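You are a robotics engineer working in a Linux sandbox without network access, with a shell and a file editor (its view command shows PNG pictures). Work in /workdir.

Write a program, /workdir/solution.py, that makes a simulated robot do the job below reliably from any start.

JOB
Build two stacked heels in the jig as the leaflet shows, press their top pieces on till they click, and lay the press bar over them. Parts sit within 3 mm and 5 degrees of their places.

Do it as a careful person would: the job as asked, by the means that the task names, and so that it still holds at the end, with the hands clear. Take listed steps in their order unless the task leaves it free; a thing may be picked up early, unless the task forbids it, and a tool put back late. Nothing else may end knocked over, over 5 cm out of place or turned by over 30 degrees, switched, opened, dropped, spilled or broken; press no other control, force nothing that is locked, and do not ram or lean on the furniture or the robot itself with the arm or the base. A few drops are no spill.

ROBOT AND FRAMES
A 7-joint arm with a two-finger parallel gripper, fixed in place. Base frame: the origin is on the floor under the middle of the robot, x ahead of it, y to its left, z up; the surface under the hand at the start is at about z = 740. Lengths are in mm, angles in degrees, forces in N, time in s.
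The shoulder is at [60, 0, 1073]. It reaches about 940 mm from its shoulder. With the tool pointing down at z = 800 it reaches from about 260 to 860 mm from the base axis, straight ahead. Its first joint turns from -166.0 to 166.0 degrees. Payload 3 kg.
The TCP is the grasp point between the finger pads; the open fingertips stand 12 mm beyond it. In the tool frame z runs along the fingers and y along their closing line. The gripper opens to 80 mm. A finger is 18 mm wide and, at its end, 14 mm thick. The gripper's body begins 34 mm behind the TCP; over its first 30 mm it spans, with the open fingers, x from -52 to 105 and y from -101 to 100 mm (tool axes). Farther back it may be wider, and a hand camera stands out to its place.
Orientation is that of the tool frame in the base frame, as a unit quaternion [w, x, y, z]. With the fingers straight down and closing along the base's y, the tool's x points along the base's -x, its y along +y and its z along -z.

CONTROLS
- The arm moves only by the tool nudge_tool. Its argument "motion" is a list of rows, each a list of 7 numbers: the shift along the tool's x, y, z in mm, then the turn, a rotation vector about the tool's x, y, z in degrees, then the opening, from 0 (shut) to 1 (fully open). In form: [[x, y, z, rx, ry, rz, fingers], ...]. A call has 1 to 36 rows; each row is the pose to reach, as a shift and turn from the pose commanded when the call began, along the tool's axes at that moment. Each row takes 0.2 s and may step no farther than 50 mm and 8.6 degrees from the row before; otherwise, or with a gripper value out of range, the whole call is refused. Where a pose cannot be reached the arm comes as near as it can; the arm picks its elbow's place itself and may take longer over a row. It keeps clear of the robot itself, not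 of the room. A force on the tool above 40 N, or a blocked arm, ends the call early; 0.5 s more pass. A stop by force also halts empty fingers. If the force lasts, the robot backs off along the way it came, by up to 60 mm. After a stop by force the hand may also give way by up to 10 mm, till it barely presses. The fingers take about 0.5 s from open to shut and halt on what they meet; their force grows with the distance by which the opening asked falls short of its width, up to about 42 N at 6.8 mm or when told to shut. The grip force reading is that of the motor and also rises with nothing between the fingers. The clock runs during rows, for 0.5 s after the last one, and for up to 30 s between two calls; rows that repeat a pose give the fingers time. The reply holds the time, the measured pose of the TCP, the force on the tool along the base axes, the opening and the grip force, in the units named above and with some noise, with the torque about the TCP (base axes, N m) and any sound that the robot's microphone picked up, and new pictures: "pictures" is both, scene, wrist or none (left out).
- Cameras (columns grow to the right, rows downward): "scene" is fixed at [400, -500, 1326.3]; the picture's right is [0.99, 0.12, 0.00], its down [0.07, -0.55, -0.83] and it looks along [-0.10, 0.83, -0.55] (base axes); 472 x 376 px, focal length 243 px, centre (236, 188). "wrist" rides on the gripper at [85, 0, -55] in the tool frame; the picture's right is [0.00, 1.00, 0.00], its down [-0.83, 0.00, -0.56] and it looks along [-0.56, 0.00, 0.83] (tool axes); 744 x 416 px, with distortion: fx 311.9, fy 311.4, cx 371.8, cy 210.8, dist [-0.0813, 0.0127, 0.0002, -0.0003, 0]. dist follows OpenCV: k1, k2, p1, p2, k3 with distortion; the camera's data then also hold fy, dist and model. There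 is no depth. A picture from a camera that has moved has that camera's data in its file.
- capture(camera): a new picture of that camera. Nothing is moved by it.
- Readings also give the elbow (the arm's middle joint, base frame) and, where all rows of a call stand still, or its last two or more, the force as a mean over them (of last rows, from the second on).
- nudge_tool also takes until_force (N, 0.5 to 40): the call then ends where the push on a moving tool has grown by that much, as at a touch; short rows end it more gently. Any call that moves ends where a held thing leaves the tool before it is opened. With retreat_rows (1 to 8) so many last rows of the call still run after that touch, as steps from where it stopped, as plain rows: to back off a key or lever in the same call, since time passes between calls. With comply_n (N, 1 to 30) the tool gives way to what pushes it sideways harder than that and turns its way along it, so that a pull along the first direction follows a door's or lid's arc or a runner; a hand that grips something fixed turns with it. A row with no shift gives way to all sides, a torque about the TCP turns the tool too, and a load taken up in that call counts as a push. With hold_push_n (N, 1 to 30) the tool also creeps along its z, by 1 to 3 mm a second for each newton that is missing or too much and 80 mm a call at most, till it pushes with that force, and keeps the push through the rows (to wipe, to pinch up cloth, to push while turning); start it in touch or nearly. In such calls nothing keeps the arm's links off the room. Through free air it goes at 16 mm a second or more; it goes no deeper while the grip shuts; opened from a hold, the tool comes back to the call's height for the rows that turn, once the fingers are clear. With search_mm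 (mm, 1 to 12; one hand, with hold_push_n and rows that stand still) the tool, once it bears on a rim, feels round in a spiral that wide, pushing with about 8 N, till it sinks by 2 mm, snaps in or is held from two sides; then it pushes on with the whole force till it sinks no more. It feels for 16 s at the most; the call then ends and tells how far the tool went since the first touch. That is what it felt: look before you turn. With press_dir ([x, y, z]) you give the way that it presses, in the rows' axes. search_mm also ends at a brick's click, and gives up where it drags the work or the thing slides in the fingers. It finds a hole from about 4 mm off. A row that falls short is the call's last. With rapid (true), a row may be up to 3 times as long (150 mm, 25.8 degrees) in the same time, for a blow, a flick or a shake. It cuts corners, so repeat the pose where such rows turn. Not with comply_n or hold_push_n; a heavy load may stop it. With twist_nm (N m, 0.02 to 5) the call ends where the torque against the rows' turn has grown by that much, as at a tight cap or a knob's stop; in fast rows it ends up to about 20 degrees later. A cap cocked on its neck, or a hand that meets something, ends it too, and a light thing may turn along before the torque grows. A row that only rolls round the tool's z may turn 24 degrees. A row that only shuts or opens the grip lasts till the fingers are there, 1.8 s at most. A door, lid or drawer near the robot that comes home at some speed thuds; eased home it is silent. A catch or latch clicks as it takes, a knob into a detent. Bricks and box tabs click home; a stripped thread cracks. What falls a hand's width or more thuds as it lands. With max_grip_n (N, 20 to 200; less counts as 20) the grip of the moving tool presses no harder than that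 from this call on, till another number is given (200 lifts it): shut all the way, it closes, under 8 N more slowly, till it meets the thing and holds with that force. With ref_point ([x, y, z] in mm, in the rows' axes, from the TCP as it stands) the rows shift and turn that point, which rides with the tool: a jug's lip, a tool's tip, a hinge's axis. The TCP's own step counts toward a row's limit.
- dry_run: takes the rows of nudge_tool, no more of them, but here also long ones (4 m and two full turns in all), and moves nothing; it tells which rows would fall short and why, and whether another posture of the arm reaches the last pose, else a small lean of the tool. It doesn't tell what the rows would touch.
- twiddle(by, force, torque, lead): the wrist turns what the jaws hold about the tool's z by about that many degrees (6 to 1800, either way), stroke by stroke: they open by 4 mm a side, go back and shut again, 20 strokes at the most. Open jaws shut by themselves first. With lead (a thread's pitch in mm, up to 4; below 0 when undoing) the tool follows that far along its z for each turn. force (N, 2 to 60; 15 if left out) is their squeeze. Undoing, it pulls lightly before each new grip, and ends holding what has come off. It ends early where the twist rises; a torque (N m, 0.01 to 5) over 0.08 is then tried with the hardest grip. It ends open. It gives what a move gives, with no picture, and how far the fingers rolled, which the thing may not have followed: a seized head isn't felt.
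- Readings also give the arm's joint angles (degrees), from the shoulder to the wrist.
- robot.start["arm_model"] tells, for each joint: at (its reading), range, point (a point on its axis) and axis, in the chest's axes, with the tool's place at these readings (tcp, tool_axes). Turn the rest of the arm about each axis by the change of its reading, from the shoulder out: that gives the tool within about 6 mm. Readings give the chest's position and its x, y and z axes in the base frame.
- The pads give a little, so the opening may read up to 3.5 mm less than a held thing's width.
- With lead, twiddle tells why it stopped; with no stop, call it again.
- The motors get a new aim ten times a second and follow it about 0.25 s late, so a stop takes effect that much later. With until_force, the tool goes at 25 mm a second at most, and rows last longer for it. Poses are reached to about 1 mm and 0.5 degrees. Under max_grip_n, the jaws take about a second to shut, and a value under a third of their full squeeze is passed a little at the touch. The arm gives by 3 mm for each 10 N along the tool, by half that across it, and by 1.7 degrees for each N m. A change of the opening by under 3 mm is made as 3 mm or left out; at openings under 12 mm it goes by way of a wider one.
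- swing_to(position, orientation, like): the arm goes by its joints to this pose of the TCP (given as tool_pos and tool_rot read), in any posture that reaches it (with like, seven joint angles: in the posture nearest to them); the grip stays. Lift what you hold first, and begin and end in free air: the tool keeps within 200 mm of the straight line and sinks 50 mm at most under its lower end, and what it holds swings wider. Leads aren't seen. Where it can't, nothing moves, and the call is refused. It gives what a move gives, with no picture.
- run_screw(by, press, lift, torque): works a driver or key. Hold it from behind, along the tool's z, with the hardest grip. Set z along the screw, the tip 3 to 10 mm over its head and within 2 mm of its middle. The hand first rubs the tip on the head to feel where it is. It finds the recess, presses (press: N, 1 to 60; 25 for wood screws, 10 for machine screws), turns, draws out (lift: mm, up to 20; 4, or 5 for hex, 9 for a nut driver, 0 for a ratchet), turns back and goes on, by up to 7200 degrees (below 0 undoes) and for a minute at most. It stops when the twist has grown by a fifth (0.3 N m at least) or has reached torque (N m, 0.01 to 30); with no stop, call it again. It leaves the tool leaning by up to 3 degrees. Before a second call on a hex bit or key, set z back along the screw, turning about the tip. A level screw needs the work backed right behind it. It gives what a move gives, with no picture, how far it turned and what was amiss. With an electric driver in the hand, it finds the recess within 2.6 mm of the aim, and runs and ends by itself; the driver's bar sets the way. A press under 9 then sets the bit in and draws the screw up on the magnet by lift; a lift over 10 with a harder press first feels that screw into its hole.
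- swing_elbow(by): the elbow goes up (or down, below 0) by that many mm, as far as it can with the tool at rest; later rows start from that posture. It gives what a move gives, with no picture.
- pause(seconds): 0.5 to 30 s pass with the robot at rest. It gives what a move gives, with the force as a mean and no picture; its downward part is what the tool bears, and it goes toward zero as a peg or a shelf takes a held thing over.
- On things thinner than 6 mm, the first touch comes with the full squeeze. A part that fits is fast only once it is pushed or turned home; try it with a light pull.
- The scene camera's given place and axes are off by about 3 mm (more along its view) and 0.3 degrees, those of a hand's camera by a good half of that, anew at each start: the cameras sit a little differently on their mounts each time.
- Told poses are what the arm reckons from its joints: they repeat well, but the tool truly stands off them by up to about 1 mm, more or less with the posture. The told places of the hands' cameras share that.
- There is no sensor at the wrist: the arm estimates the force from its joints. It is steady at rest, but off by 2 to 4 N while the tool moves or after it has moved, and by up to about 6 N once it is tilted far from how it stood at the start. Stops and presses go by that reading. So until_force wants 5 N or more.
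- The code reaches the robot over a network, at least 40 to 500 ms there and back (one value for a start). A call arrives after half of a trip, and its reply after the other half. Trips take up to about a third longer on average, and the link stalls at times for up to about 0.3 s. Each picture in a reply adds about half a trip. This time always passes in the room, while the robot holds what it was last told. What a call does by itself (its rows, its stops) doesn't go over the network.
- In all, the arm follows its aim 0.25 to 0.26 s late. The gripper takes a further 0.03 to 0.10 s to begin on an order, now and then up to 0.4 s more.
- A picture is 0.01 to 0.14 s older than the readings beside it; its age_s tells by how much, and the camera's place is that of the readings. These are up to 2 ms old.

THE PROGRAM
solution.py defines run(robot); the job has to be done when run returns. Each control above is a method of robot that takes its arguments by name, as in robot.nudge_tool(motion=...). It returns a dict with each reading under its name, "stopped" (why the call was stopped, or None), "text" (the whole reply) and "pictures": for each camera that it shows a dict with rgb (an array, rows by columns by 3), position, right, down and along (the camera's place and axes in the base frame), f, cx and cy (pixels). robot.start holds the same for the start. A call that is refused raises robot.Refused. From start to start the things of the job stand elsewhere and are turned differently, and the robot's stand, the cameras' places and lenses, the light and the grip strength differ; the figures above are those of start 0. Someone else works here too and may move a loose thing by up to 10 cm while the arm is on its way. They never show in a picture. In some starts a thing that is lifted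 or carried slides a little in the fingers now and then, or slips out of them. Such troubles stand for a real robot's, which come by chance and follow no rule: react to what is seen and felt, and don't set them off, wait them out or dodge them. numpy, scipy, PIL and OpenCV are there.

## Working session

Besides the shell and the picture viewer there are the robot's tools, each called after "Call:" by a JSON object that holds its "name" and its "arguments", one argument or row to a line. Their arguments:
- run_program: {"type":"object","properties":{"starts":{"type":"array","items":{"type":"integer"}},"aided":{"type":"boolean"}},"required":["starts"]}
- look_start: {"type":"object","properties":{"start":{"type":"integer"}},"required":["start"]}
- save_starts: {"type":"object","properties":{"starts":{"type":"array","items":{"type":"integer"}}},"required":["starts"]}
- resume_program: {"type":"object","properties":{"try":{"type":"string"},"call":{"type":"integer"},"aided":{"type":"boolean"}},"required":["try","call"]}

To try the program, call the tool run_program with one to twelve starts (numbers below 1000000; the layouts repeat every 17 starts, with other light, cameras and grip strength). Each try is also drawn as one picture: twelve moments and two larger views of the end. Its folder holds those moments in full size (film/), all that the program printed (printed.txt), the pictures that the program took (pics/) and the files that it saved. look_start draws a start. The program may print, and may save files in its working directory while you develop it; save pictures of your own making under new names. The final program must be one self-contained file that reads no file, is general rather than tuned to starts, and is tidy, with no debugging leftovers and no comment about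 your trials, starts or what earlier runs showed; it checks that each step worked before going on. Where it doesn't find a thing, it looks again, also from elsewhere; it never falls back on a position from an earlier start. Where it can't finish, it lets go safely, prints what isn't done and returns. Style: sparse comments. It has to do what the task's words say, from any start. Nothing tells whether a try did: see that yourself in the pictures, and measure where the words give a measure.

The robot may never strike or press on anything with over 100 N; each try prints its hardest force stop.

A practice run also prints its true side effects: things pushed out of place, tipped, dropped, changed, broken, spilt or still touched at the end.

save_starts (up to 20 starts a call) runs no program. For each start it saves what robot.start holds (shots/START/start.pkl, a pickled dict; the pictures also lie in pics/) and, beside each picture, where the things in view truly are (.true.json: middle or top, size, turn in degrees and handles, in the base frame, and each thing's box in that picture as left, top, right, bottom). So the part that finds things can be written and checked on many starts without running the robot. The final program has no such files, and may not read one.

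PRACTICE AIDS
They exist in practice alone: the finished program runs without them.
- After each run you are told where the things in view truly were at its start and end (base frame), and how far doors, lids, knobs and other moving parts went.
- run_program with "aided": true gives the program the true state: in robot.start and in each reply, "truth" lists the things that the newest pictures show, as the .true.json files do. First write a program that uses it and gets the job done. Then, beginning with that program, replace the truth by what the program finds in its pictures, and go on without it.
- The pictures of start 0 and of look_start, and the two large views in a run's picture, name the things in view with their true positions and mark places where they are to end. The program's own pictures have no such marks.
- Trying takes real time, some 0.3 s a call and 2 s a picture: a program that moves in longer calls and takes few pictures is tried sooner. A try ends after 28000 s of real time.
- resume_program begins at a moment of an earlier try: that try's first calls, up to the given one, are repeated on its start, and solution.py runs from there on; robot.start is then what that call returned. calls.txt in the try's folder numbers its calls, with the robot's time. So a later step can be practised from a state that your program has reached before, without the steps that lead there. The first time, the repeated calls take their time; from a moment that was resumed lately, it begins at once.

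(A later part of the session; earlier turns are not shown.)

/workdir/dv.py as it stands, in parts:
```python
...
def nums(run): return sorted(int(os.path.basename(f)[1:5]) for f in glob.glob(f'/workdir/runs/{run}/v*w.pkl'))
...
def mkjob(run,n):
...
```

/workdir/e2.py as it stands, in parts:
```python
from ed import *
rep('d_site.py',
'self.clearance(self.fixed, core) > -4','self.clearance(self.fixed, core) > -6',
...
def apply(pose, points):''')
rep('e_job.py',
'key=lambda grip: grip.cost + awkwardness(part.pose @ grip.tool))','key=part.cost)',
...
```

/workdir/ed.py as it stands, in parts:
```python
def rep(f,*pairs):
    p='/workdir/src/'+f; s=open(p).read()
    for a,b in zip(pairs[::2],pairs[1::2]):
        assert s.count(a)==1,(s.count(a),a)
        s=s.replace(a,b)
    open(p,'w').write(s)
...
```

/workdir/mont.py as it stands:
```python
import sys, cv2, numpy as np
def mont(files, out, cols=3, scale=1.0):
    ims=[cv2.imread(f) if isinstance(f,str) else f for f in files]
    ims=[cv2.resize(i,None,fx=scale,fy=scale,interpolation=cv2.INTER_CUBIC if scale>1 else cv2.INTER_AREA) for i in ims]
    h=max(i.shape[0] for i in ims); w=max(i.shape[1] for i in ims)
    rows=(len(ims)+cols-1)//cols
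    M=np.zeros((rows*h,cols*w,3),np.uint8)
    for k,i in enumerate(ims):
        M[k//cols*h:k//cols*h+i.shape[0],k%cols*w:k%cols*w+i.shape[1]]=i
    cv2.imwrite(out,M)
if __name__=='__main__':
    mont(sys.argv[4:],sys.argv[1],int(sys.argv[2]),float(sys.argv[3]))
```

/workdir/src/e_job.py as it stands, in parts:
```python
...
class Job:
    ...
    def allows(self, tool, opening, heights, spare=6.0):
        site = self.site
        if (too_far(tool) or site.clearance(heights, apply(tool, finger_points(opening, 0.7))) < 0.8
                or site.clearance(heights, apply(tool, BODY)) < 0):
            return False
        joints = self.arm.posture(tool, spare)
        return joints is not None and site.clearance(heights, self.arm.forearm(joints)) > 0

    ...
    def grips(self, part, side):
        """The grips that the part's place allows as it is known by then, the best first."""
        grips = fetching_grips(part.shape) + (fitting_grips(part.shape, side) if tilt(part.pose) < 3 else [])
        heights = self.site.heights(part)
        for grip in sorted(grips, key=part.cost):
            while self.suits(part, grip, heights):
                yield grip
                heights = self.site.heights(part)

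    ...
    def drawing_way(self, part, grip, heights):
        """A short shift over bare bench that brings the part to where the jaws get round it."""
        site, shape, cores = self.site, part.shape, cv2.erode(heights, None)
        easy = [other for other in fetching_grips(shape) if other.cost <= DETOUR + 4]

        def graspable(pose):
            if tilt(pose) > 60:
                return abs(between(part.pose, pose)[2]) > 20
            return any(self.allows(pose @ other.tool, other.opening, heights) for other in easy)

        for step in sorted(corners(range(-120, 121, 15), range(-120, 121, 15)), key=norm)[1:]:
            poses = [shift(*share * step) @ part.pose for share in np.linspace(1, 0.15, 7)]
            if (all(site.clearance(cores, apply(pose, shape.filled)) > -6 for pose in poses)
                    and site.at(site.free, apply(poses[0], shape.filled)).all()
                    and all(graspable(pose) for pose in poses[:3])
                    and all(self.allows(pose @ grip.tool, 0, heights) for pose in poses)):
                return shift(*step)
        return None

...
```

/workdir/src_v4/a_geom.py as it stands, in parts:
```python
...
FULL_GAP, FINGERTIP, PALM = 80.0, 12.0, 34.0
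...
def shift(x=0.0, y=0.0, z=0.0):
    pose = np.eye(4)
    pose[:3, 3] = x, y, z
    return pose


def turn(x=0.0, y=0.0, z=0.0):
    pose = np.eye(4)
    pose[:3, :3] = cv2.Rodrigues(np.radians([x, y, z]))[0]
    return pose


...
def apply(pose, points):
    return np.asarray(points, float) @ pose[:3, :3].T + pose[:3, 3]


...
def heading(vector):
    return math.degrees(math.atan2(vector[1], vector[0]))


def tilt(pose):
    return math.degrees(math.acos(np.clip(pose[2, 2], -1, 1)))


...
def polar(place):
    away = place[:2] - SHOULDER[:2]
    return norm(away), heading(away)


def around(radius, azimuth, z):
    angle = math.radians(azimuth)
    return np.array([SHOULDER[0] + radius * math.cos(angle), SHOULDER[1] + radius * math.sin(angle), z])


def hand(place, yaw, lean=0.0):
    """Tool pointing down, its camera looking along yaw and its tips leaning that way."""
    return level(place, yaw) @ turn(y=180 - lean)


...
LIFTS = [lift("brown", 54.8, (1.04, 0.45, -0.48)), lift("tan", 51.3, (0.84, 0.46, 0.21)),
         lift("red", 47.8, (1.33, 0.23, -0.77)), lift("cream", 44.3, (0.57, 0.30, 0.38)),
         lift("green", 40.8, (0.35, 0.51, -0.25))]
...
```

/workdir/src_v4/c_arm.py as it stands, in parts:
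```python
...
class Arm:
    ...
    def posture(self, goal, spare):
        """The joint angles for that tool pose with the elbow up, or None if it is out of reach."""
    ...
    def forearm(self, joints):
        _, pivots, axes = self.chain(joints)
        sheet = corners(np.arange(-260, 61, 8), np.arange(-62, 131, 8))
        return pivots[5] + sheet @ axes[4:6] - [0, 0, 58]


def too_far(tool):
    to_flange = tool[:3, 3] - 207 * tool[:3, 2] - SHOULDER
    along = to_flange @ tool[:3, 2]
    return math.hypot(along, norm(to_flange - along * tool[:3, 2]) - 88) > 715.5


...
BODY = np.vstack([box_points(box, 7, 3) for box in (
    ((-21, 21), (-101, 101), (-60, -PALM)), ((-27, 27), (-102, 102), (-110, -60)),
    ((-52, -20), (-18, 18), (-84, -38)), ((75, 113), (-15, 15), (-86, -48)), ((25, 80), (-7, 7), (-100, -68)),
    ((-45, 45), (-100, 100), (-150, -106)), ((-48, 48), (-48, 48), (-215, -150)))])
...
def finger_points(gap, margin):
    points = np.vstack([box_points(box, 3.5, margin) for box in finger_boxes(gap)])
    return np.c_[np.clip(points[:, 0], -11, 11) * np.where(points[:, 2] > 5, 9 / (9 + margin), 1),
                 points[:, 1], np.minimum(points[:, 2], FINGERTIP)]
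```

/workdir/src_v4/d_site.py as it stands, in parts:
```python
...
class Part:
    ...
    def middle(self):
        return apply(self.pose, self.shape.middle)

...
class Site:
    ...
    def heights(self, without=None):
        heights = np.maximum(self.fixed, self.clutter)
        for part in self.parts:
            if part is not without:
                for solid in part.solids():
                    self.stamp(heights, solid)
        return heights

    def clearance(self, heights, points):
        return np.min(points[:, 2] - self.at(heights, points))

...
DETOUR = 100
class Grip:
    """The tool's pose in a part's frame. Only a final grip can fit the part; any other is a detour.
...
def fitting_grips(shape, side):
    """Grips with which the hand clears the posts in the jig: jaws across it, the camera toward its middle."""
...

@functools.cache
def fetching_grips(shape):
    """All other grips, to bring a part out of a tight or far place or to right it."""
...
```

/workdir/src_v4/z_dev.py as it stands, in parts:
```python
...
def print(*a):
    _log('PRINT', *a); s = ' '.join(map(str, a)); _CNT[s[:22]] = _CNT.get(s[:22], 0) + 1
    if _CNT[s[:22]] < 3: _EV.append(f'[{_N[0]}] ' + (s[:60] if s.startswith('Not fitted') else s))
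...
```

```bash
cd /workdir && cat > t13.py <<'EOF'
from dv import *
import collections
run='033_start301'
print(nums(run)[:30])
j=mkjob(run,nums(run)[22])
site=j.site
part=min([p for p in site.parts if p.shape is LIFTS[1]],key=lambda p:norm(p.middle[:2]-[235,802]))
print(part.middle, heading(part.pose[:,0]))
base=part.pose.copy()
for dy in (0,40,69,90,100):
  for yaw in (0,20,-20):
    part.pose=shift(1,dy)@base@turn(z=yaw)
    h=site.heights(part); c=collections.Counter()
    t=time.time()
    for g in fetching_grips(part.shape):
        tool=part.pose@g.tool
        k='w' if g.width else 'touch'
        if too_far(tool): c[k,'far']+=1
        elif site.clearance(h,apply(tool,finger_points(g.opening,0.7)))<0.8: c[k,'fing']+=1
        elif site.clearance(h,apply(tool,BODY))<0: c[k,'body']+=1
        else:
            q=j.arm.posture(tool,6)
            if q is None: c[k,'post']+=1
            elif site.clearance(h,j.arm.forearm(q))<=0: c[k,'fore']+=1
            elif not g.width and j.drawing_way(part,g,h) is None: c[k,'way']+=1
            else: c[k,'OK']+=1
    print(dy,yaw,round(polar(part.middle)[0]),dict(c),round(time.time()-t,1))
EOF
python3 t13.py
```

```text
[2, 4, 6, 8, 10, 13, 15, 17, 20, 22, 24, 26, 29, 31, 33, 35, 37, 39, 46, 54, 57, 65, 72, 74, 81, 90, 92, 99, 107, 109]
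[234.41 802.3  748.8 ] 158.77053541258704
0 0 821 {('w', 'far'): 1362, ('w', 'OK'): 168, ('w', 'fore'): 45, ('w', 'body'): 193, ('w', 'fing'): 62, ('w', 'post'): 30, ('touch', 'far'): 282, ('touch', 'OK'): 66, ('touch', 'fore'): 9, ('touch', 'post'): 18, ('touch', 'body'): 33} 3.0
0 20 821 {('w', 'far'): 1378, ('w', 'OK'): 158, ('w', 'post'): 68, ('w', 'fore'): 14, ('w', 'body'): 184, ('w', 'fing'): 58, ('touch', 'far'): 288, ('touch', 'OK'): 63, ('touch', 'fore'): 8, ('touch', 'way'): 1, ('touch', 'post'): 19, ('touch', 'body'): 29} 3.7
0 -20 822 {('w', 'far'): 1258, ('w', 'OK'): 209, ('w', 'body'): 256, ('w', 'fing'): 58, ('w', 'post'): 35, ('w', 'fore'): 44, ('touch', 'far'): 286, ('touch', 'OK'): 70, ('touch', 'body'): 30, ('touch', 'fore'): 7, ('touch', 'post'): 15} 3.3
40 0 860 {('w', 'far'): 1592, ('w', 'OK'): 41, ('w', 'fore'): 32, ('w', 'body'): 136, ('w', 'fing'): 46, ('w', 'post'): 13, ('touch', 'far'): 356, ('touch', 'OK'): 14, ('touch', 'fore'): 6, ('touch', 'way'): 2, ('touch', 'post'): 11, ('touch', 'body'): 19} 2.6
40 20 860 {('w', 'far'): 1590, ('w', 'OK'): 30, ('w', 'post'): 42, ('w', 'fore'): 15, ('w', 'body'): 137, ('w', 'fing'): 46, ('touch', 'far'): 354, ('touch', 'fore'): 8, ('touch', 'OK'): 14, ('touch', 'way'): 1, ('touch', 'post'): 11, ('touch', 'body'): 20} 1.7
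40 -20 861 {('w', 'far'): 1602, ('w', 'OK'): 18, ('w', 'fore'): 36, ('w', 'body'): 132, ('w', 'fing'): 50, ('w', 'post'): 22, ('touch', 'far'): 354, ('touch', 'fore'): 6, ('touch', 'OK'): 17, ('touch', 'way'): 2, ('touch', 'post'): 9, ('touch', 'body'): 20} 2.3
69 0 889 {('w', 'far'): 1842, ('w', 'fore'): 1, ('w', 'body'): 1, ('touch', 'far'): 404, ('touch', 'fore'): 1, ('touch', 'way'): 1, ('touch', 'body'): 2, ('w', 'fing'): 16} 0.2
69 20 889 {('w', 'far'): 1842, ('w', 'post'): 1, ('w', 'body'): 1, ('touch', 'far'): 404, ('touch', 'fore'): 1, ('touch', 'post'): 1, ('touch', 'body'): 2, ('w', 'fing'): 16} 0.0
69 -20 890 {('w', 'far'): 1840, ('touch', 'far'): 406, ('touch', 'way'): 1, ('touch', 'body'): 1, ('w', 'fing'): 20} 0.2
90 0 909 {('w', 'far'): 1860, ('touch', 'far'): 408} 0.0
90 20 909 {('w', 'far'): 1860, ('touch', 'far'): 408} 0.0
90 -20 910 {('w', 'far'): 1860, ('touch', 'far'): 408} 0.0
100 0 919 {('w', 'far'): 1860, ('touch', 'far'): 408} 0.0
100 20 919 {('w', 'far'): 1860, ('touch', 'far'): 408} 0.0
100 -20 920 {('w', 'far'): 1860, ('touch', 'far'): 408} 0.0
```

View /workdir/runs/033_start301/map.png

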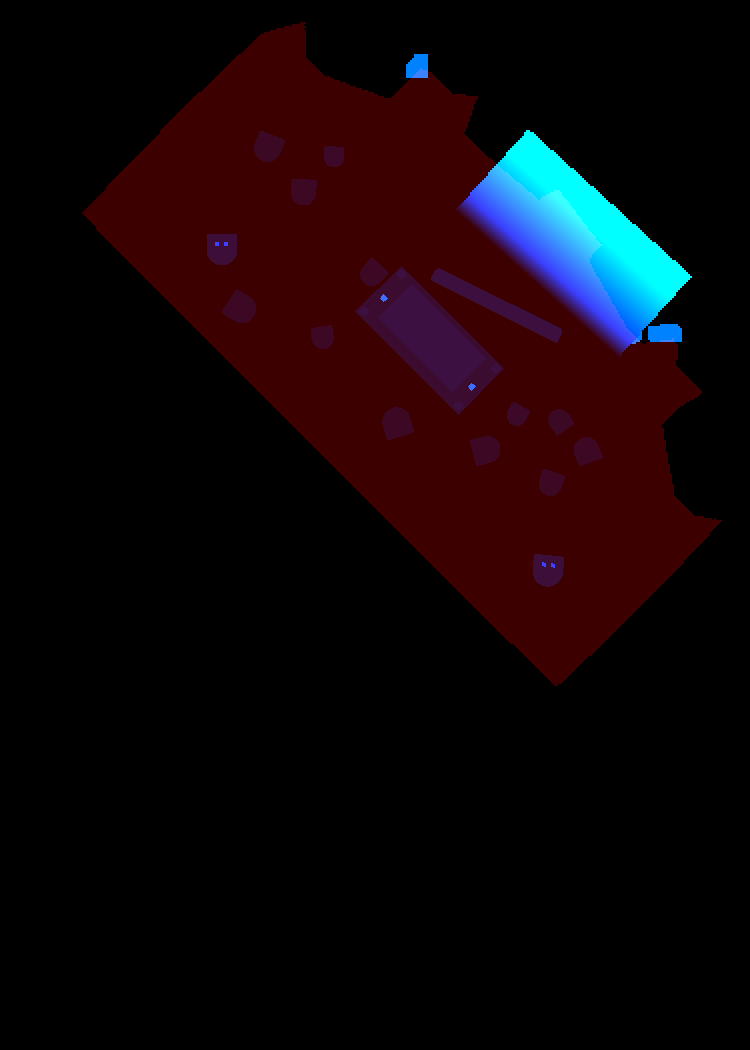

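```bash
cd /workdir && cat mkhook.py; cat ed.py; cat x3.py | head -60; grep -n "FIT_PART" runs/033_start301/log.txt | head; ls runs/032_start301/pics | head -50 | tr '\n' ' '; sed -n 105,150p runs/032_start301/calls.txt | tr '\n' ';'
```

```text
from dv import *
run,n,step=sys.argv[1],int(sys.argv[2]),int(sys.argv[3])
v,d=lv(run,[k for k in nums(run) if k>n][0])
open('x4.py','w').write(f'''
def _build(self):
    self.arm.mount = np.array({d['mount'].tolist()}); self.site = Site(np.array({d['jig'].tolist()}))
    if abs(self.arm.zero - self.arm.reply["joint angles"]).max() > 1: self.arm.home = np.array({toolof(pickle.load(open(glob.glob('/workdir/shots/'+run.split('start')[1]+'/start.pkl')[0],'rb'))).tolist()})
    for nm, T, pl in {[(nm,T.tolist(),pl) for nm,T,pl in d['parts']]}:
        p = Part([k for k in KINDS if k.name == nm][0]); p.pose = np.array(T); p.range = 200; p.placed = pl; self.site.parts.append(p)
    self.rise(80); self.survey(); del self.steps[:{step}]; del self.steps[1:]
    self.fit_part(*self.steps[0]); del self.steps[0]
Job.build = _build
''')
def rep(f,*pairs):
    p='/workdir/src/'+f; s=open(p).read()
    for a,b in zip(pairs[::2],pairs[1::2]):
        assert s.count(a)==1,(s.count(a),a)
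        s=s.replace(a,b)
    open(p,'w').write(s)
def span(f,a,b,new):
    p='/workdir/src/'+f; s=open(p).read()
    assert s.count(a)==1,(s.count(a),a)
    i=s.index(a); k=s.index(b,i+len(a)) if b else len(s)
    open(p,'w').write(s[:i]+new+s[k:])

_tr = Job.travel; _done = set(); _rng = []
def _travel(self, goal):
    if not _rng: _rng.append(np.random.default_rng(int(self.arm.reply['pictures']['wrist']['rgb'].sum())))
    rng = _rng[0]
    if self.part and _tb.extract_stack(limit=2)[0].name == 'engage' and id(self.part) not in _done:
        _done.add(id(self.part))
        if rng.random() < _P(self.part.shape):
            path = self.carrying_route(goal, cv2.dilate(self.site.heights(self.part), disc(13)))
            k = max(1, len(path) - int(rng.integers(1, 4)))
            end = path[k - 1] @ offset(between(path[k - 1], path[k]) * rng.random())
            o = self.arm.opening
            if self.arm.move(*path[:k], end, step=45):
                self.arm.move(end, opening=self.grip.width + 6, settle=2); self.arm.jaws(o)
            print('SLIP*', self.part.shape.name[:4], _pj(end @ self.in_hand)[:3])
            raise Trouble('x')
    return _tr(self, goal)
Job.travel = _travel
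_P = lambda shape: 0.5
44:FIT_PART ('heel seat', -1)
67:FIT_PART ('heel seat', 1)
97:FIT_PART ('brown lift', -1)
121:FIT_PART ('brown lift', 1)
144:FIT_PART ('tan lift', -1)
184:FIT_PART ('tan lift', 1)
209:FIT_PART ('red lift', -1)
232:FIT_PART ('red lift', 1)
272:FIT_PART ('cream lift', -1)
314:FIT_PART ('cream lift', 1)
000_scene.json 000_scene.png 000_wrist.json 000_wrist.png 002_wrist.json 002_wrist.png 005_wrist.json 005_wrist.png 008_wrist.json 008_wrist.png 010_wrist.json 010_wrist.png 013_wrist.json 013_wrist.png 017_wrist.json 017_wrist.png 019_wrist.json 019_wrist.png 022_wrist.json 022_wrist.png 026_wrist.json 026_wrist.png 028_wrist.json 028_wrist.png 031_wrist.json 031_wrist.png 033_wrist.json 033_wrist.png 037_wrist.json 037_wrist.png 040_wrist.json 040_wrist.png 042_wrist.json 042_wrist.png 045_wrist.json 045_wrist.png 047_wrist.json 047_wrist.png 050_wrist.json 050_wrist.png 060_wrist.json 060_wrist.png 070_wrist.json 070_wrist.png 074_wrist.json 074_wrist.png 084_wrist.json 084_wrist.png 092_wrist.json 092_wrist.png 105 226.3 s nudge_tool;106 227.6 s nudge_tool;107 228.5 s nudge_tool;108 234.1 s nudge_tool;109 235.0 s nudge_tool;110 236.6 s nudge_tool;111 240.1 s nudge_tool;112 242.2 s nudge_tool;113 243.8 s nudge_tool;114 245.6 s nudge_tool;115 247.5 s nudge_tool;116 249.8 s nudge_tool;117 250.7 s nudge_tool;118 252.4 s nudge_tool;119 253.8 s swing_to;120 254.7 s nudge_tool;121 256.5 s nudge_tool;122 257.4 s nudge_tool;123 265.4 s nudge_tool;124 266.8 s swing_to;125 268.1 s swing_to;126 269.4 s swing_to;127 270.3 s nudge_tool;128 271.9 s nudge_tool;129 278.8 s nudge_tool;130 280.2 s swing_to;131 281.8 s swing_to;132 283.1 s swing_to;133 284.0 s nudge_tool;134 285.6 s nudge_tool;135 286.5 s nudge_tool;136 288.3 s nudge_tool;137 289.2 s nudge_tool;138 297.4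 s nudge_tool;139 298.6 s swing_to;140 300.0 s swing_to;141 301.3 s swing_to;142 302.2 s nudge_tool;143 303.8 s nudge_tool;144 310.7 s nudge_tool;145 312.2 s swing_to;146 313.7 s swing_to;147 314.9 s swing_to;148 315.9 s nudge_tool;149 317.6 s nudge_tool;150 318.5 s nudge_tool;
```

```bash
cd /workdir && ls runs/032_start301/pics | grep png | sed -n 26,45p | tr '\n' ' '; ls shots | tr '\n' ' '; cat mont.py; python3 - <<'EOF'
import cv2,glob,numpy as np
fs=sorted(glob.glob('/workdir/runs/032_start301/pics/*_wrist.png'))
fs=[f for f in fs if 105<=int(f.split('/')[-1][:3])<=128]
print(fs)
ims=[cv2.imread(f) for f in fs[:6]]
for im,f in zip(ims,fs): cv2.putText(im,f[-13:-10],(10,30),0,1,(0,0,255),2)
while len(ims)%2: ims.append(ims[0]*0)
cv2.imwrite('/workdir/m1.png',np.vstack([np.hstack(ims[i:i+2]) for i in range(0,len(ims),2)]))
EOF
```

```text
095_wrist.png 103_wrist.png 113_wrist.png 116_wrist.png 125_wrist.png 134_wrist.png 136_wrist.png 146_wrist.png 149_wrist.png 151_wrist.png 157_wrist.png 164_wrist.png 166_wrist.png 168_wrist.png 174_wrist.png 181_wrist.png 183_wrist.png 185_wrist.png 191_wrist.png 196_wrist.png 0 1 10 11 12 13 14 15 16 2 3 4 5 6 7 8 9 import sys, cv2, numpy as np
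def mont(files, out, cols=3, scale=1.0):
    ims=[cv2.imread(f) if isinstance(f,str) else f for f in files]
    ims=[cv2.resize(i,None,fx=scale,fy=scale,interpolation=cv2.INTER_CUBIC if scale>1 else cv2.INTER_AREA) for i in ims]
    h=max(i.shape[0] for i in ims); w=max(i.shape[1] for i in ims)
    rows=(len(ims)+cols-1)//cols
    M=np.zeros((rows*h,cols*w,3),np.uint8)
    for k,i in enumerate(ims):
        M[k//cols*h:k//cols*h+i.shape[0],k%cols*w:k%cols*w+i.shape[1]]=i
    cv2.imwrite(out,M)
if __name__=='__main__':
    mont(sys.argv[4:],sys.argv[1],int(sys.argv[2]),float(sys.argv[3]))
['/workdir/runs/032_start301/pics/113_wrist.png', '/workdir/runs/032_start301/pics/116_wrist.png', '/workdir/runs/032_start301/pics/125_wrist.png']
```

View /workdir/m1.png

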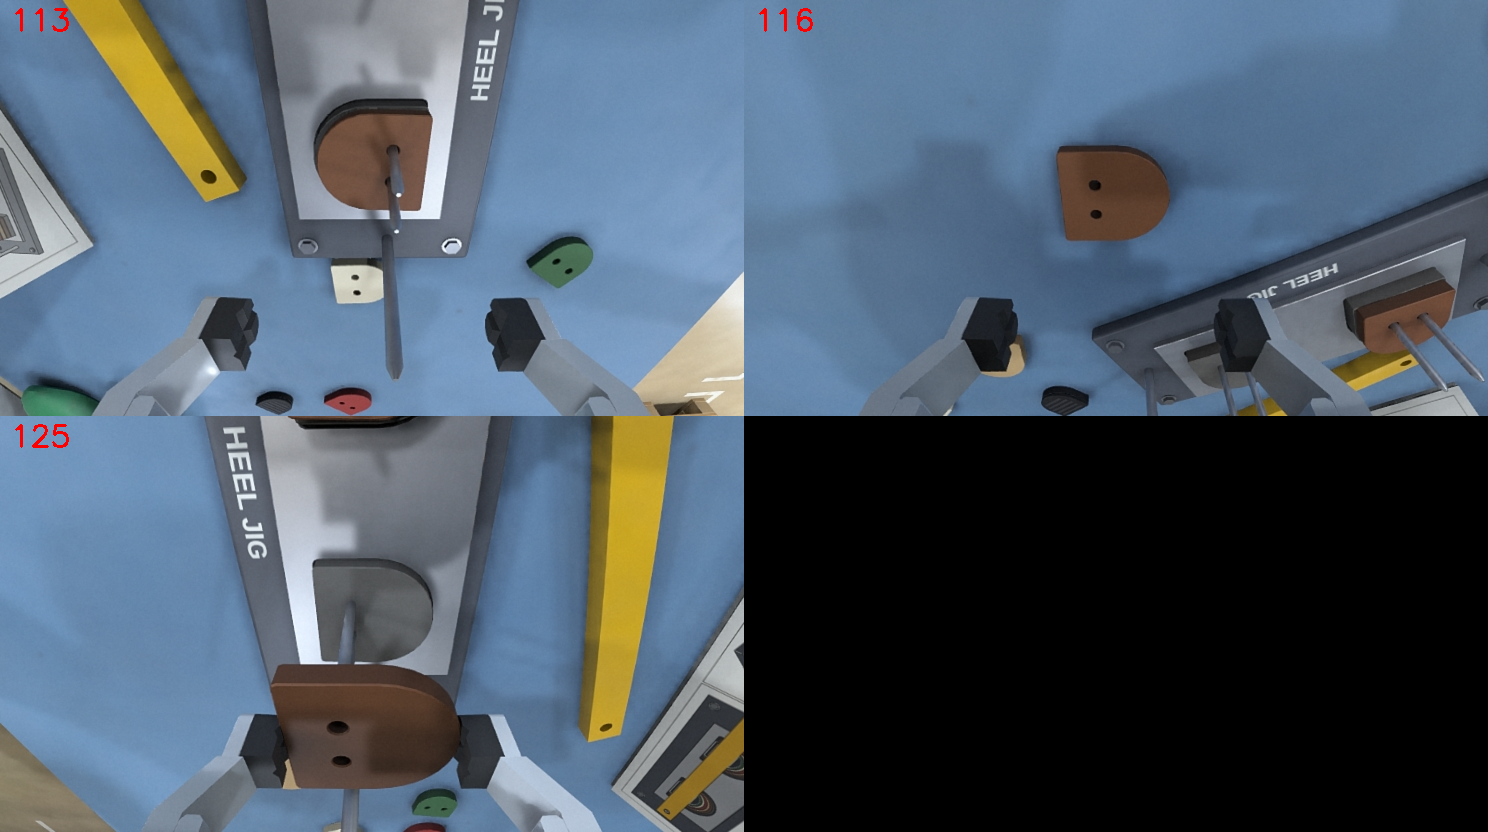

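Call:
{"name": "save_starts", "arguments": {
  "starts": [301]
}}

```text
shots/301: start.pkl, pics/000_scene.true.json, pics/000_wrist.true.json
```

```bash
cd /workdir && P=runs/032_start301/pics; python3 mont.py m1.png 2 0.8 $P/136_wrist.png $P/146_wrist.png $P/149_wrist.png $P/151_wrist.png; cat $P/136_wrist.json | tr -d ' \n' | cut -c1-400; echo; cat $P/151_wrist.json | tr -d ' \n' | cut -c1-400; echo; sed -n 144,184p runs/033_start301/log.txt | cut -c1-200
```

```text
{"position":[200.5,713.1,874.4],"right":[-0.9308,0.3655,0.004],"down":[0.2734,0.6888,0.6714],"along":[0.2427,0.6261,-0.7411],"f":311.9,"cx":371.8,"cy":210.8,"fy":311.4,"dist":[-0.0813,0.0127,0.0002,-0.0003,0],"model":"radial","age_s":0.098}

{"position":[128.5,590.3,1027.9],"right":[-0.9935,0.1142,-0.0072],"down":[0.1075,0.9529,0.2835],"along":[0.0394,0.281,-0.9589],"f":311.9,"cx":371.8,"cy":210.8,"fy":311.4,"dist":[-0.0813,0.0127,0.0002,-0.0003,0],"model":"radial","age_s":0.085}

FIT_PART ('tan lift', -1)
 108 t=232.2 22x[572.9, 36.3, 30.7, -8.5, -5.4, -113.3, 0.8]  -> [233.3, 799.8, 833.5] F [0.6, -2.2, 0.8] g 62.9 q [79, 65, -2, 51, 0, 54, 9] 
 109 t=233.1 1x[-0.0, 0.0, 0.0, -0.0, -0.0, -0.0, 0.8] {'pictures': 'wrist'} -> [233.7, 800.1, 832.5] F [0.4, -1.8, 1.2] g 62.9 q [79, 66, -2, 51, 0, 54, 9] 
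   fit approach tan lift chg [-0.06  0.05 -0.01 -0.   -0.    0.46] sup 0.98 seen 1.00
   fit approach tan lift chg [-0.   -0.01 -0.01 -0.    0.    0.02] sup 0.98 seen 1.00
APPROACH = ('tan lift', array([237.6 , 810.34, 739.79, 159.23,   0.01]), ('cost', 112.8, 'w', 51.3, array([ 0.  , 11.65, 14.64]), -90, 'lean', 8)) (4.6s)
 110 t=234.7 3x[0.7, -0.0, -0.1, 0.1, 0.3, -0.7, 0.8]  -> [234.0, 799.1, 833.1] F [-0.9, 0.0, 1.6] g 62.9 q [78, 66, -1, 50, 0, 55, 8] 
 111 t=238.1 14x[8.6, 0.4, 64.1, 0.2, -0.2, -0.2, 0.8] {'until_force': 10} -> [233.9, 799.6, 768.1] F [-1.1, 0.8, 2.0] g 62.9 q [78, 75, -1, 43, 0, 53, 8] 
 112 t=240.2 7x[2.2, 0.4, 13.5, -0.3, -0.1, 0.4, 0.8] {'until_force': 8} -> [233.2, 800.0, 754.7] F [0.4, 0.1, 0.9] g 62.9 q [78, 77, -1, 40, 0, 53, 9] 
 113 t=241.9 4x[-0.0, -0.0, 0.0, 0.0, -0.0, -0.0, 0.5]  -> [233.1, 799.9, 754.6] F [-0.5, -1.0, 1.0] g 50.2 q [78, 76, -1, 42, 0, 52, 9] 
 114 t=243.4 4x[-2.9, 0.1, -19.8, 0.0, -0.0, -0.0, 0.5] {'until_force': 20} -> [233.4, 799.8, 774.9] F [0.1, -1.3, 0.1] g 50.2 q [78, 73, -1, 45, 0, 52, 9] 
PARKING_PLACE = (array([ 192.09,  736.46,  754.7 , -110.98,  172.12]), array([196.11, 746.94, 739.79, 159.02,   0.  ])) (0.1s)
 115 t=245.3 5x[73.2, 15.9, -10.5, 0.2, 0.5, -0.0, 0.5]  -> [191.3, 735.4, 774.8] F [0.0, 1.6, -0.9] g 50.2 q [81, 55, -1, 80, 0, 36, 12] 
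 116 t=246.7 3x[0.6, -0.3, 14.1, -0.3, -0.2, 0.2, 0.5] {'until_force': 8} -> [192.8, 737.5, 760.7] F [-1.2, -0.3, 0.1] g 50.2 q [81, 57, -2, 79, 1, 35, 10] 
 117 t=248.9 8x[1.0, -0.0, 7.4, -0.0, 0.0, -0.0, 0.5] {'until_force': 5} -> [193.0, 737.8, 754.5] F [-1.6, 0.0, 4.1] g 50.2 q [81, 57, -2, 78, 1, 35, 10] 
 118 t=250.6 4x[0.0, 0.0, -0.0, 0.0, 0.0, 0.0, 0.8]  -> [193.0, 737.3, 753.1] F [-1.3, -0.1, 2.4] g 60.1 q [82, 58, -2, 79, 1, 35, 10] 
 119 t=252.1 3x[-6.2, -0.0, -44.6, 0.0, 0.0, 0.0, 0.8]  -> [192.7, 736.8, 798.1] F [0.2, -1.4, -0.3] g 60.1 q [81, 52, -2, 81, 0, 38, 11] 
 120 t=255.8 15x[-6.2, 0.5, -30.1, 6.3, 6.1, 89.9, 0.8]  -> [192.9, 739.6, 828.4] F [-1.6, 1.7, 0.7] g 65.1 q [92, 55, -18, 71, 18, 55, 92] 
 121 t=256.7 1x[-0.0, -0.0, 0.0, 0.0, -0.0, 0.0, 0.8] {'pictures': 'wrist'} -> [192.8, 739.8, 828.6] F [-1.7, 1.6, 0.7] g 65.1 q [92, 55, -18, 71, 18, 55, 92] 
   fit approach tan lift chg [ 0.21 -1.79 -0.02 -0.   -0.    0.29] sup 0.98 seen 1.00
   fit approach tan lift chg [-0.01 -0.   -0.02 -0.   -0.   -0.02] sup 0.98 seen 1.00
APPROACH = ('tan lift', array([196.55, 748.68, 739.77, 159.31,   0.  ]), ('cost', 0, 'w', 53.2, array([ 0. ,  8.7, 14. ]), -180, 'lean', 0)) (3.3s)
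 122 t=258.3 3x[-0.4, 0.9, 0.0, 0.0, 0.2, -0.2, 0.8]  -> [194.2, 740.4, 828.8] F [-0.8, 0.2, 1.0] g 65.1 q [92, 55, -18, 71, 18, 55, 92] 
 123 t=261.8 14x[0.4, -0.1, 61.0, -0.1, -0.3, -0.2, 0.8] {'until_force': 10} -> [193.3, 740.2, 767.7] F [-0.7, 0.3, 1.9] g 65.1 q [91, 62, -16, 68, 18, 51, 91] 
 124 t=263.9 7x[-0.0, 0.4, 13.9, -0.1, 0.0, -0.0, 0.8] {'until_force': 8} -> [193.2, 740.2, 754.2] F [0.2, 0.5, 1.2] g 65.1 q [90, 63, -16, 67, 18, 51, 92] 
 125 t=265.6 4x[-0.0, 0.0, 0.0, -0.0, 0.0, 0.0, 0.5]  -> [193.2, 740.2, 754.2] F [0.2, 0.6, 1.2] g 52.6 q [90, 63, -16, 67, 18, 51, 92] 
 126 t=267.2 5x[-0.0, -0.0, -20.0, -0.0, 0.0, 0.0, 0.5] {'until_force': 20} -> [193.8, 740.4, 773.7] F [0.0, -0.3, -0.3] g 52.6 q [90, 61, -16, 68, 18, 52, 92] 
 127 t=274.5 31x[-403.7, -145.6, -72.1, -0.1, -0.2, -155.7, 0.5]  -> [520.3, 461.9, 846.1] F [-1.8, 2.5, 0.6] g 52.6 q [34, 35, 11, 103, -9, 41, -83] 
 128 t=275.4 1x[0.0, 0.0, 0.0, 0.0, -0.0, -0.0, 0.5] {'pictures': 'wrist'} -> [519.8, 461.8, 846.3] F [-1.6, 2.7, 0.5] g 52.6 q [34, 35, 11, 103, -9, 41, -83] 
   fit check_hold tan lift chg [-0.27  0.23  0.13 -0.09  0.22 -0.11] sup 0.94 seen 0.75
 129 t=277.2 5x[0.5, 0.5, 12.2, -0.2, 0.2, -0.1, 0.5] {'until_force': 8} -> [519.7, 462.0, 834.3] F [-1.3, 0.3, -0.9] g 52.6 q [34, 36, 11, 103, -10, 40, -83] 
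 130 t=278.3 2x[0.7, 0.5, 0.2, -0.1, 0.3, 0.4, 0.5] {'until_force': 8} -> [520.4, 460.9, 834.3] F [-1.3, -0.4, -0.5] g 52.6 q [34, 36, 11, 103, -10, 41, -83] 
 131 t=281.4 12x[-0.0, -0.1, 11.2, 0.0, 0.0, 0.0, 0.5] {'until_force': 8} -> [520.2, 460.7, 822.8] F [-0.3, -0.5, -0.1] g 52.6 q [34, 37, 11, 103, -10, 40, -83] 
 132 t=284.3 11x[-0.1, -0.1, 30.7, 0.0, 0.0, 0.0, 0.5] {'until_force': 12} -> [520.1, 460.6, 792.0] F [-0.2, 0.8, 1.0] g 52.6 q [35, 41, 10, 102, -11, 37, -82] 
 133 t=286.0 5x[-0.0, -0.0, 4.9, 0.0, 0.0, 0.0, 0.5] {'until_force': 6} -> [520.7, 461.0, 789.1] F [-1.3, 0.0, 4.7] g 52.6 q [35, 41, 10, 102, -11, 37, -82] 
 134 t=287.7 4x[-0.0, 0.0, 0.0, 0.0, 0.0, -0.0, 0.8]  -> [520.4, 460.7, 787.2] F [-1.5, 0.1, 1.1] g 62.7 q [35, 41, 10, 102, -12, 36, -82] 
 135 t=289.6 6x[0.7, 0.0, -77.6, 0.0, 0.0, -0.0, 0.8]  -> [520.3, 460.6, 864.8] F [0.0, 0.5, 1.1] g 62.7 q [33, 33, 12, 103, -10, 43, -83] 
 136 t=290.9 3x[-15.0, 0.0, 0.0, 0.0, 0.0, -0.0, 1.0]  -> [510.3, 471.1, 864.8] F [-0.7, -0.1, 2.7] g 79.6 q [34, 33, 12, 103, -10, 43, -81] 
 137 t=291.7 1x[0.0, 0.0, 0.0, 0.0, 0.0, -0.0, 1.0] {'pictures': 'wrist'} -> [510.3, 471.1, 864.8] F [-0.7, -0.1, 2.7] g 79.6 q [34, 33, 12, 103, -10, 43, -81] 
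   fit insert tan lift chg [ 0.27  0.27 -0.48 -0.04 -0.17 -0.12] sup 0.82 seen 1.00
FIT_PART ('tan lift', 1)
```

View /workdir/m1.png

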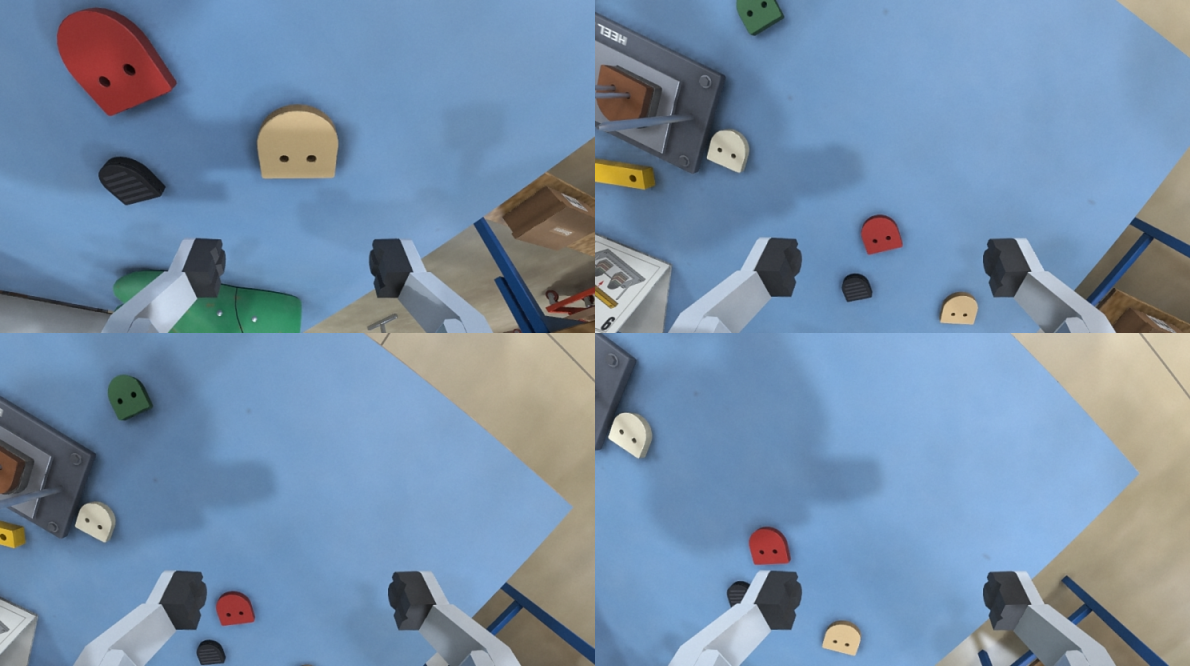

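```bash
cd /workdir && python3 - <<'EOF'
from ed import *
rep('d_site.py','''@functools.cache
def fetching_grips''','''def far_touches(part):
    """Touches on the near rim, for a part at the very end of the arm's reach."""
    radius, azimuth = polar(part.middle)
    place = around(radius + 6 - part.shape.length / 2, azimuth, part.middle[2])
    for lean in (32, 37, 41, 45):
        yield Grip(inv(part.pose) @ hand(place, azimuth + 180, -lean) @ shift(9, 0, -FINGERTIP), 0, 45 + lean, 0)


@functools.cache
def fetching_grips''')
rep('e_job.py','''        grips = fetching_grips(part.shape) + (fitting_grips(part.shape, side) if tilt(part.pose) < 3 else [])
        heights = self.site.heights(part)
''','''        grips, heights = fetching_grips(part.shape), self.site.heights(part)
        if tilt(part.pose) < 3:
            grips = [*grips, *fitting_grips(part.shape, side), *far_touches(part)]
''','''        easy = [other for other in fetching_grips(shape) if other.cost <= DETOUR + 4]
''','''        easy = [other for other in fetching_grips(shape) if other.cost <= DETOUR + 4]
        radius = polar(part.middle)[0]
''','''            return any(self.allows(pose @ other.tool''','''            if radius > 840:
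                return polar(apply(pose, shape.middle))[0] < radius - 35
            return any(self.allows(pose @ other.tool''')
EOF
sed -i 's/for g in fetching_grips(part.shape):/for g in far_touches(part):/; s/for dy in (0,40,69,90,100)/for dy in (40,69,80,85,90,100)/; s/for yaw in (0,20,-20)/for yaw in (0,)/' t13.py; python3 t13.py; sed -n 108,124p runs/032_start301/calls.txt | tr '\n' ';'; python3 mkhook.py 033_start301 107 4; sh build.sh x4.py
```

```text
[2, 4, 6, 8, 10, 13, 15, 17, 20, 22, 24, 26, 29, 31, 33, 35, 37, 39, 46, 54, 57, 65, 72, 74, 81, 90, 92, 99, 107, 109]
[234.41 802.3  748.8 ] 158.77053541258704
40 0 860 {('touch', 'OK'): 3, ('touch', 'way'): 1} 0.5
69 0 889 {('touch', 'OK'): 3, ('touch', 'way'): 1} 0.4
80 0 900 {('touch', 'far'): 1, ('touch', 'OK'): 2, ('touch', 'way'): 1} 0.4
85 0 904 {('touch', 'far'): 2, ('touch', 'OK'): 2} 0.1
90 0 909 {('touch', 'far'): 3, ('touch', 'OK'): 1} 0.0
100 0 919 {('touch', 'far'): 4} 0.0
108 234.1 s nudge_tool;109 235.0 s nudge_tool;110 236.6 s nudge_tool;111 240.1 s nudge_tool;112 242.2 s nudge_tool;113 243.8 s nudge_tool;114 245.6 s nudge_tool;115 247.5 s nudge_tool;116 249.8 s nudge_tool;117 250.7 s nudge_tool;118 252.4 s nudge_tool;119 253.8 s swing_to;120 254.7 s nudge_tool;121 256.5 s nudge_tool;122 257.4 s nudge_tool;123 265.4 s nudge_tool;124 266.8 s swing_to;1486 solution.py
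```

Call:
{"name": "resume_program", "arguments": {
  "try": "032_start301",
  "call": 115
}}

```text
start 301: the program ran to its end; ended at 417 s after 75 calls; force stops 0; side effects: none; picture: runs/035_start301/film.png
truly, at the start (base frame, mm): heel seat middle [143.0, 599.0, 773.0], turned -179.0 degrees; heel lift middle [183.0, 482.0, 744.0], turned -123.0 degrees; heel lift middle [235.0, 802.0, 744.0], turned 159.0 degrees; heel lift middle [307.0, 714.0, 744.0], turned 178.0 degrees; heel lift middle [444.0, 551.0, 744.0], turned 137.0 degrees; heel lift middle [345.0, 423.0, 744.0], turned -172.0 degrees; heel seat middle [796.0, -44.0, 773.0], turned 175.0 degrees; heel lift middle [493.0, 255.0, 744.0], turned 16.0 degrees; heel lift middle [673.0, 199.0, 744.0], turned -76.0 degrees; heel lift middle [873.0, 199.0, 744.0], turned 21.0 degrees; heel lift middle [801.0, 131.0, 744.0], turned 160.0 degrees; heel lift middle [818.0, 258.0, 744.0], turned 34.0 degrees; press bar middle [693.0, 489.0, 748.0], turned -26.0 degrees; top piece middle [367.0, 786.0, 745.0], turned 177.0 degrees; top piece middle [734.0, 267.0, 745.0], turned 152.0 degrees
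truly, at the end (base frame, mm): heel seat middle [522.0, 464.0, 785.0], turned -45.0 degrees; heel lift middle [522.0, 462.0, 770.0], turned -47.0 degrees; heel lift middle [520.0, 462.0, 779.0], turned -45.0 degrees; heel lift middle [307.0, 714.0, 744.0], turned 178.0 degrees; heel lift middle [444.0, 551.0, 744.0], turned 137.0 degrees; heel lift middle [345.0, 423.0, 744.0], turned -172.0 degrees; heel seat middle [604.0, 381.0, 785.0], turned -45.0 degrees; heel lift middle [603.0, 380.0, 770.0], turned -45.0 degrees; heel lift middle [673.0, 199.0, 744.0], turned -76.0 degrees; heel lift middle [801.0, 131.0, 744.0], turned 160.0 degrees; press bar middle [693.0, 489.0, 748.0], turned -26.0 degrees; top piece middle [367.0, 786.0, 745.0], turned 177.0 degrees; leaflet middle [842.0, 609.0, 873.0], turned -41.0 degrees
[28] DRAW [75] OK clicks 0 cpu 8s
```

```bash
cd /workdir && sed -n '/FIT_PART/,$p' runs/035_start301/log.txt | cut -c1-230 | head -48
```

```text
FIT_PART ('tan lift', -1)
 24 t=304.5 32x[-409.6, 348.7, 72.4, -66.2, 4.1, 141.9, 0.8]  -> [232.7, 852.7, 846.6] F [-1.2, 0.3, 0.3] g 60.1 q [59, 72, 33, 54, -49, 30, -158] 
 25 t=305.9 swing_to {'position': [232.7, 852.7, 846.6], 'orientation': [-0.172, 0.744, 0.609, 0.215], 'like': [68.2245440991287, 69.5362060877507, 18.397746407471352, 56.493306379614474, -27.700000000000003, 27.54964073591506, -1
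 26 t=307.2 swing_to {'position': [232.7, 852.7, 846.6], 'orientation': [-0.172, 0.744, 0.609, 0.215], 'like': [75.97227565279887, 66.61398136066066, 4.186171509716299, 58.14072205432477, -7.199999999999999, 24.000435643870123, -1
 27 t=308.4 swing_to {'position': [232.7, 852.7, 846.6], 'orientation': [-0.172, 0.744, 0.609, 0.215], 'like': [78.55583366028624, 66.14687666424338, 0.0, 58.44722927131602, -0.720691960177124, 23.440987343650427, -179.40236309995
 28 t=309.3 1x[0.0, 0.0, -0.0, -0.0, 0.0, 0.0, 0.8] {'pictures': 'wrist'} -> [232.6, 852.6, 846.5] F [-0.1, 0.1, -0.9] g 60.1 q [77, 66, 2, 58, -4, 23, -177] 
   fit approach tan lift chg [ 0.44 -0.3  -0.02 -0.   -0.    0.04] sup 1.00 seen 1.00
   fit approach tan lift chg [-0.    0.   -0.02 -0.   -0.    0.  ] sup 1.00 seen 1.00
APPROACH = ('tan lift', array([239.05, 879.17, 739.78, 156.24,   0.  ]), ('cost', 189, 'w', 0, array([-4.14, 27.58, 23.95]), -258, 'lean', 32)) (8.7s)
PRINT DRAW
DRAW None
 29 t=311.2 4x[-0.4, -0.8, -0.3, 0.4, -0.1, 0.3, 0.0]  -> [231.8, 852.2, 846.6] F [0.6, -0.1, -0.1] g 0.0 q [76, 66, 2, 58, -4, 23, -177] 
 30 t=314.9 15x[-39.5, 0.1, 63.6, 0.0, -0.0, -0.0, 0.0] {'until_force': 10} -> [231.6, 852.2, 772.2] F [-1.6, 0.5, 0.7] g 0.0 q [76, 77, 3, 48, -5, 22, -177] 
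 31 t=317.3 9x[-7.1, 0.0, 11.5, 0.0, -0.0, -0.0, 0.0] {'until_force': 5} -> [232.1, 852.9, 764.0] F [0.3, -0.1, 2.0] g 0.0 q [76, 79, 3, 46, -6, 22, -177] stopped in row 9: TOUCH
 32 t=321.8 19x[-42.5, -20.5, -26.4, 0.0, -0.0, -0.0, 0.0] {'hold_push_n': 11, 'press_dir': [-0.5299334826583049, 1.7687284512115567e-07, 0.848039211332594]} -> [202.7, 809.5, 763.9] F [0.3, 3.0, 12.3] g 0.0 q [78, 66, 1, 72, -8, 
 33 t=323.1 3x[32.2, -0.1, -50.6, 0.0, 0.0, -0.0, 0.0]  -> [201.4, 807.8, 815.7] F [-0.8, 1.8, 1.3] g 0.0 q [77, 58, 2, 77, -9, 11, -171] 
 34 t=329.6 29x[-75.3, 67.1, -204.3, 73.9, -0.8, -159.8, 1.0]  -> [233.8, 626.5, 949.4] F [0.2, 0.2, 0.2] g 80.1 q [108, 46, -48, 80, 29, 85, -16] 
 35 t=331.1 swing_to {'position': [233.8, 626.5, 949.4], 'orientation': [-0.123, -0.597, 0.787, -0.095], 'like': [92.93697485552852, 41.664170242136585, -26.0, 81.30444849977289, 16.139633677349508, 82.99620780310998, -8.913543208
 36 t=332.7 swing_to {'position': [233.8, 626.5, 949.4], 'orientation': [-0.123, -0.597, 0.787, -0.095], 'like': [75.59464927629782, 36.08376801805795, -1.3999999999999986, 82.00570632432044, 0.6684793381528316, 79.97769122005468,
 37 t=333.6 1x[-0.0, 0.0, 0.0, 0.0, -0.0, 0.0, 1.0] {'pictures': 'wrist'} -> [233.8, 626.4, 949.7] F [-0.3, -1.2, 0.8] g 80.1 q [74, 36, 0, 81, 0, 80, 0] 
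 38 t=335.2 4x[69.6, 55.3, 22.3, 1.6, -0.2, -5.6, 1.0]  -> [160.6, 571.3, 949.5] F [0.5, 0.5, 2.1] g 80.1 q [77, 23, 3, 102, -1, 71, 0] 
 39 t=336.1 1x[0.0, 0.0, 0.0, -0.0, -0.0, 0.0, 1.0] {'pictures': 'wrist'} -> [160.9, 571.1, 949.5] F [0.6, 0.4, 1.8] g 80.1 q [77, 23, 3, 102, -1, 71, 0] 
 40 t=337.9 5x[-73.6, 62.7, -24.0, 1.6, 0.3, -4.9, 1.0]  -> [112.8, 657.6, 949.5] F [-0.1, 0.0, 1.6] g 80.1 q [81, 38, 5, 78, -3, 81, 2] 
 41 t=338.8 1x[-0.0, 0.0, 0.0, 0.0, -0.0, -0.0, 1.0] {'pictures': 'wrist'} -> [112.0, 657.9, 949.6] F [0.1, 0.7, 0.9] g 80.1 q [81, 38, 5, 78, -3, 81, 2] 
   fit search_around tan lift chg [-0.05 -2.09 -2.06 -0.47 -0.64  0.34] sup 1.00 seen 0.87
SEARCH = True (10.1s)
 42 t=345.5 24x[-206.2, -80.3, 53.1, 54.8, 1.0, -151.4, 0.8]  -> [207.5, 830.4, 836.6] F [0.3, -0.3, 0.4] g 62.9 q [66, 67, 24, 57, -39, 40, -147] 
 43 t=346.8 swing_to {'position': [207.5, 830.4, 836.6], 'orientation': [-0.103, 0.82, 0.539, 0.159], 'like': [76.64096671035847, 64.6715361841901, 6.7008806304350585, 58.84766041724729, -17.299999999999997, 37.27134956808077, -15
 44 t=347.7 1x[-0.0, 0.0, 0.0, 0.0, -0.0, -0.0, 0.8] {'pictures': 'wrist'} -> [207.4, 830.4, 836.5] F [-0.1, -0.5, 1.6] g 62.9 q [75, 64, 7, 58, -18, 37, -155] 
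   fit approach tan lift chg [-0.52 -0.89 -0.01 -0.    0.    0.13] sup 1.00 seen 1.00
   fit approach tan lift chg [-0.    0.   -0.01 -0.    0.   -0.  ] sup 1.00 seen 1.00
APPROACH = ('tan lift', array([209.31, 834.6 , 739.78, 156.37,   0.  ]), ('cost', 113.2, 'w', 51.3, array([ 0.  ,  3.65, 16.  ]), 90, 'lean', 22)) (5.1s)
 45 t=349.3 3x[0.9, 0.1, 0.4, -0.1, 0.2, 0.1, 0.8]  -> [207.7, 831.5, 836.3] F [-0.6, -0.5, 1.7] g 62.9 q [75, 64, 7, 58, -18, 37, -155] 
 46 t=353.0 15x[-24.9, 0.3, 61.7, -0.1, 0.2, 0.1, 0.8] {'until_force': 10} -> [208.8, 831.0, 770.2] F [0.3, 1.7, 0.1] g 62.9 q [76, 73, 7, 51, -19, 34, -155] 
 47 t=355.1 7x[-5.6, -1.0, 13.3, 0.2, -0.3, 0.2, 0.8] {'until_force': 8} -> [207.8, 830.8, 755.4] F [-0.2, 0.4, 3.5] g 62.9 q [76, 75, 7, 49, -19, 34, -155] 
 48 t=356.8 4x[0.0, -0.0, 0.0, 0.0, 0.0, -0.0, 0.5]  -> [207.9, 830.8, 755.5] F [-0.2, 0.5, 3.7] g 50.4 q [76, 75, 7, 49, -19, 34, -155] 
 49 t=358.4 5x[7.5, -0.1, -18.5, -0.0, 0.0, -0.0, 0.5] {'until_force': 20} -> [207.9, 831.4, 775.5] F [0.4, 0.4, -0.3] g 50.4 q [76, 72, 7, 52, -20, 34, -155] 
PARKING_PLACE = (array([206.44, 728.07, 755.41,  66.49, 157.91]), array([208.07, 731.81, 739.79, 156.49,   0.  ])) (0.1s)
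 50 t=360.6 6x[-88.3, 39.9, -35.9, -0.1, -0.0, -0.0, 0.5]  -> [206.1, 727.5, 776.4] F [-1.0, 0.7, 0.2] g 50.4 q [74, 51, 3, 93, -23, 15, -148] 
 51 t=362.1 4x[-5.0, 0.1, 14.1, -0.1, 0.1, -0.0, 0.5] {'until_force': 8} -> [206.4, 728.3, 760.9] F [-0.5, -1.4, 0.6] g 50.4 q [75, 53, 2, 91, -23, 14, -148] 
 52 t=364.1 7x[-2.6, 0.0, 6.5, 0.0, -0.0, 0.0, 0.5] {'until_force': 5} -> [206.0, 728.5, 755.6] F [0.1, 1.0, 3.9] g 50.4 q [75, 54, 2, 91, -24, 13, -147] 
 53 t=365.6 4x[0.0, 0.0, 0.0, 0.0, 0.0, 0.0, 0.8]  -> [206.0, 728.4, 754.7] F [0.5, 0.5, 3.4] g 60.3 q [75, 54, 2, 91, -24, 13, -147] 
 54 t=366.9 3x[16.9, 0.0, -41.7, -0.0, 0.0, 0.0, 0.8]  -> [205.5, 728.5, 798.6] F [-1.7, 1.1, 0.6] g 60.3 q [74, 48, 3, 94, -24, 16, -148] 
 55 t=374.9 36x[6.2, 1.0, -26.1, 28.5, -9.5, -126.7, 0.8]  -> [205.3, 724.7, 825.2] F [-0.9, 0.1, 2.8] g 65.3 q [98, 57, -29, 73, 32, 59, 46] 
 56 t=376.8 6x[1.1, -0.6, -3.5, -1.0, -3.5, 39.2, 0.8]  -> [204.6, 724.1, 828.6] F [0.8, 0.7, 1.3] g 65.3 q [103, 57, -35, 75, 35, 57, 85] 
 57 t=378.3 swing_to {'position': [204.6, 724.1, 828.6], 'orientation': [0.0, 0.205, 0.979, 0.001], 'like': [88.31986006281961, 53.568807019444876, -13.75223106586797, 76.73236959444341, 13.799999999999994, 53.91272283654617, 95.8
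 58 t=379.6 swing_to {'position': [204.6, 724.1, 828.6], 'orientation': [0.0, 0.205, 0.979, 0.001], 'like': [78.68283322531917, 50.85492904678091, 0.0, 77.44189995087665, 0.015041521665246194, 51.60231544580422, 102.40024731053039
 59 t=380.5 1x[-0.0, 0.0, 0.0, -0.0, 0.0, 0.0, 0.8] {'pictures': 'wrist'} -> [204.5, 724.0, 828.8] F [-1.0, -0.1, 0.8] g 65.3 q [78, 50, 0, 77, 0, 51, 102] 
```

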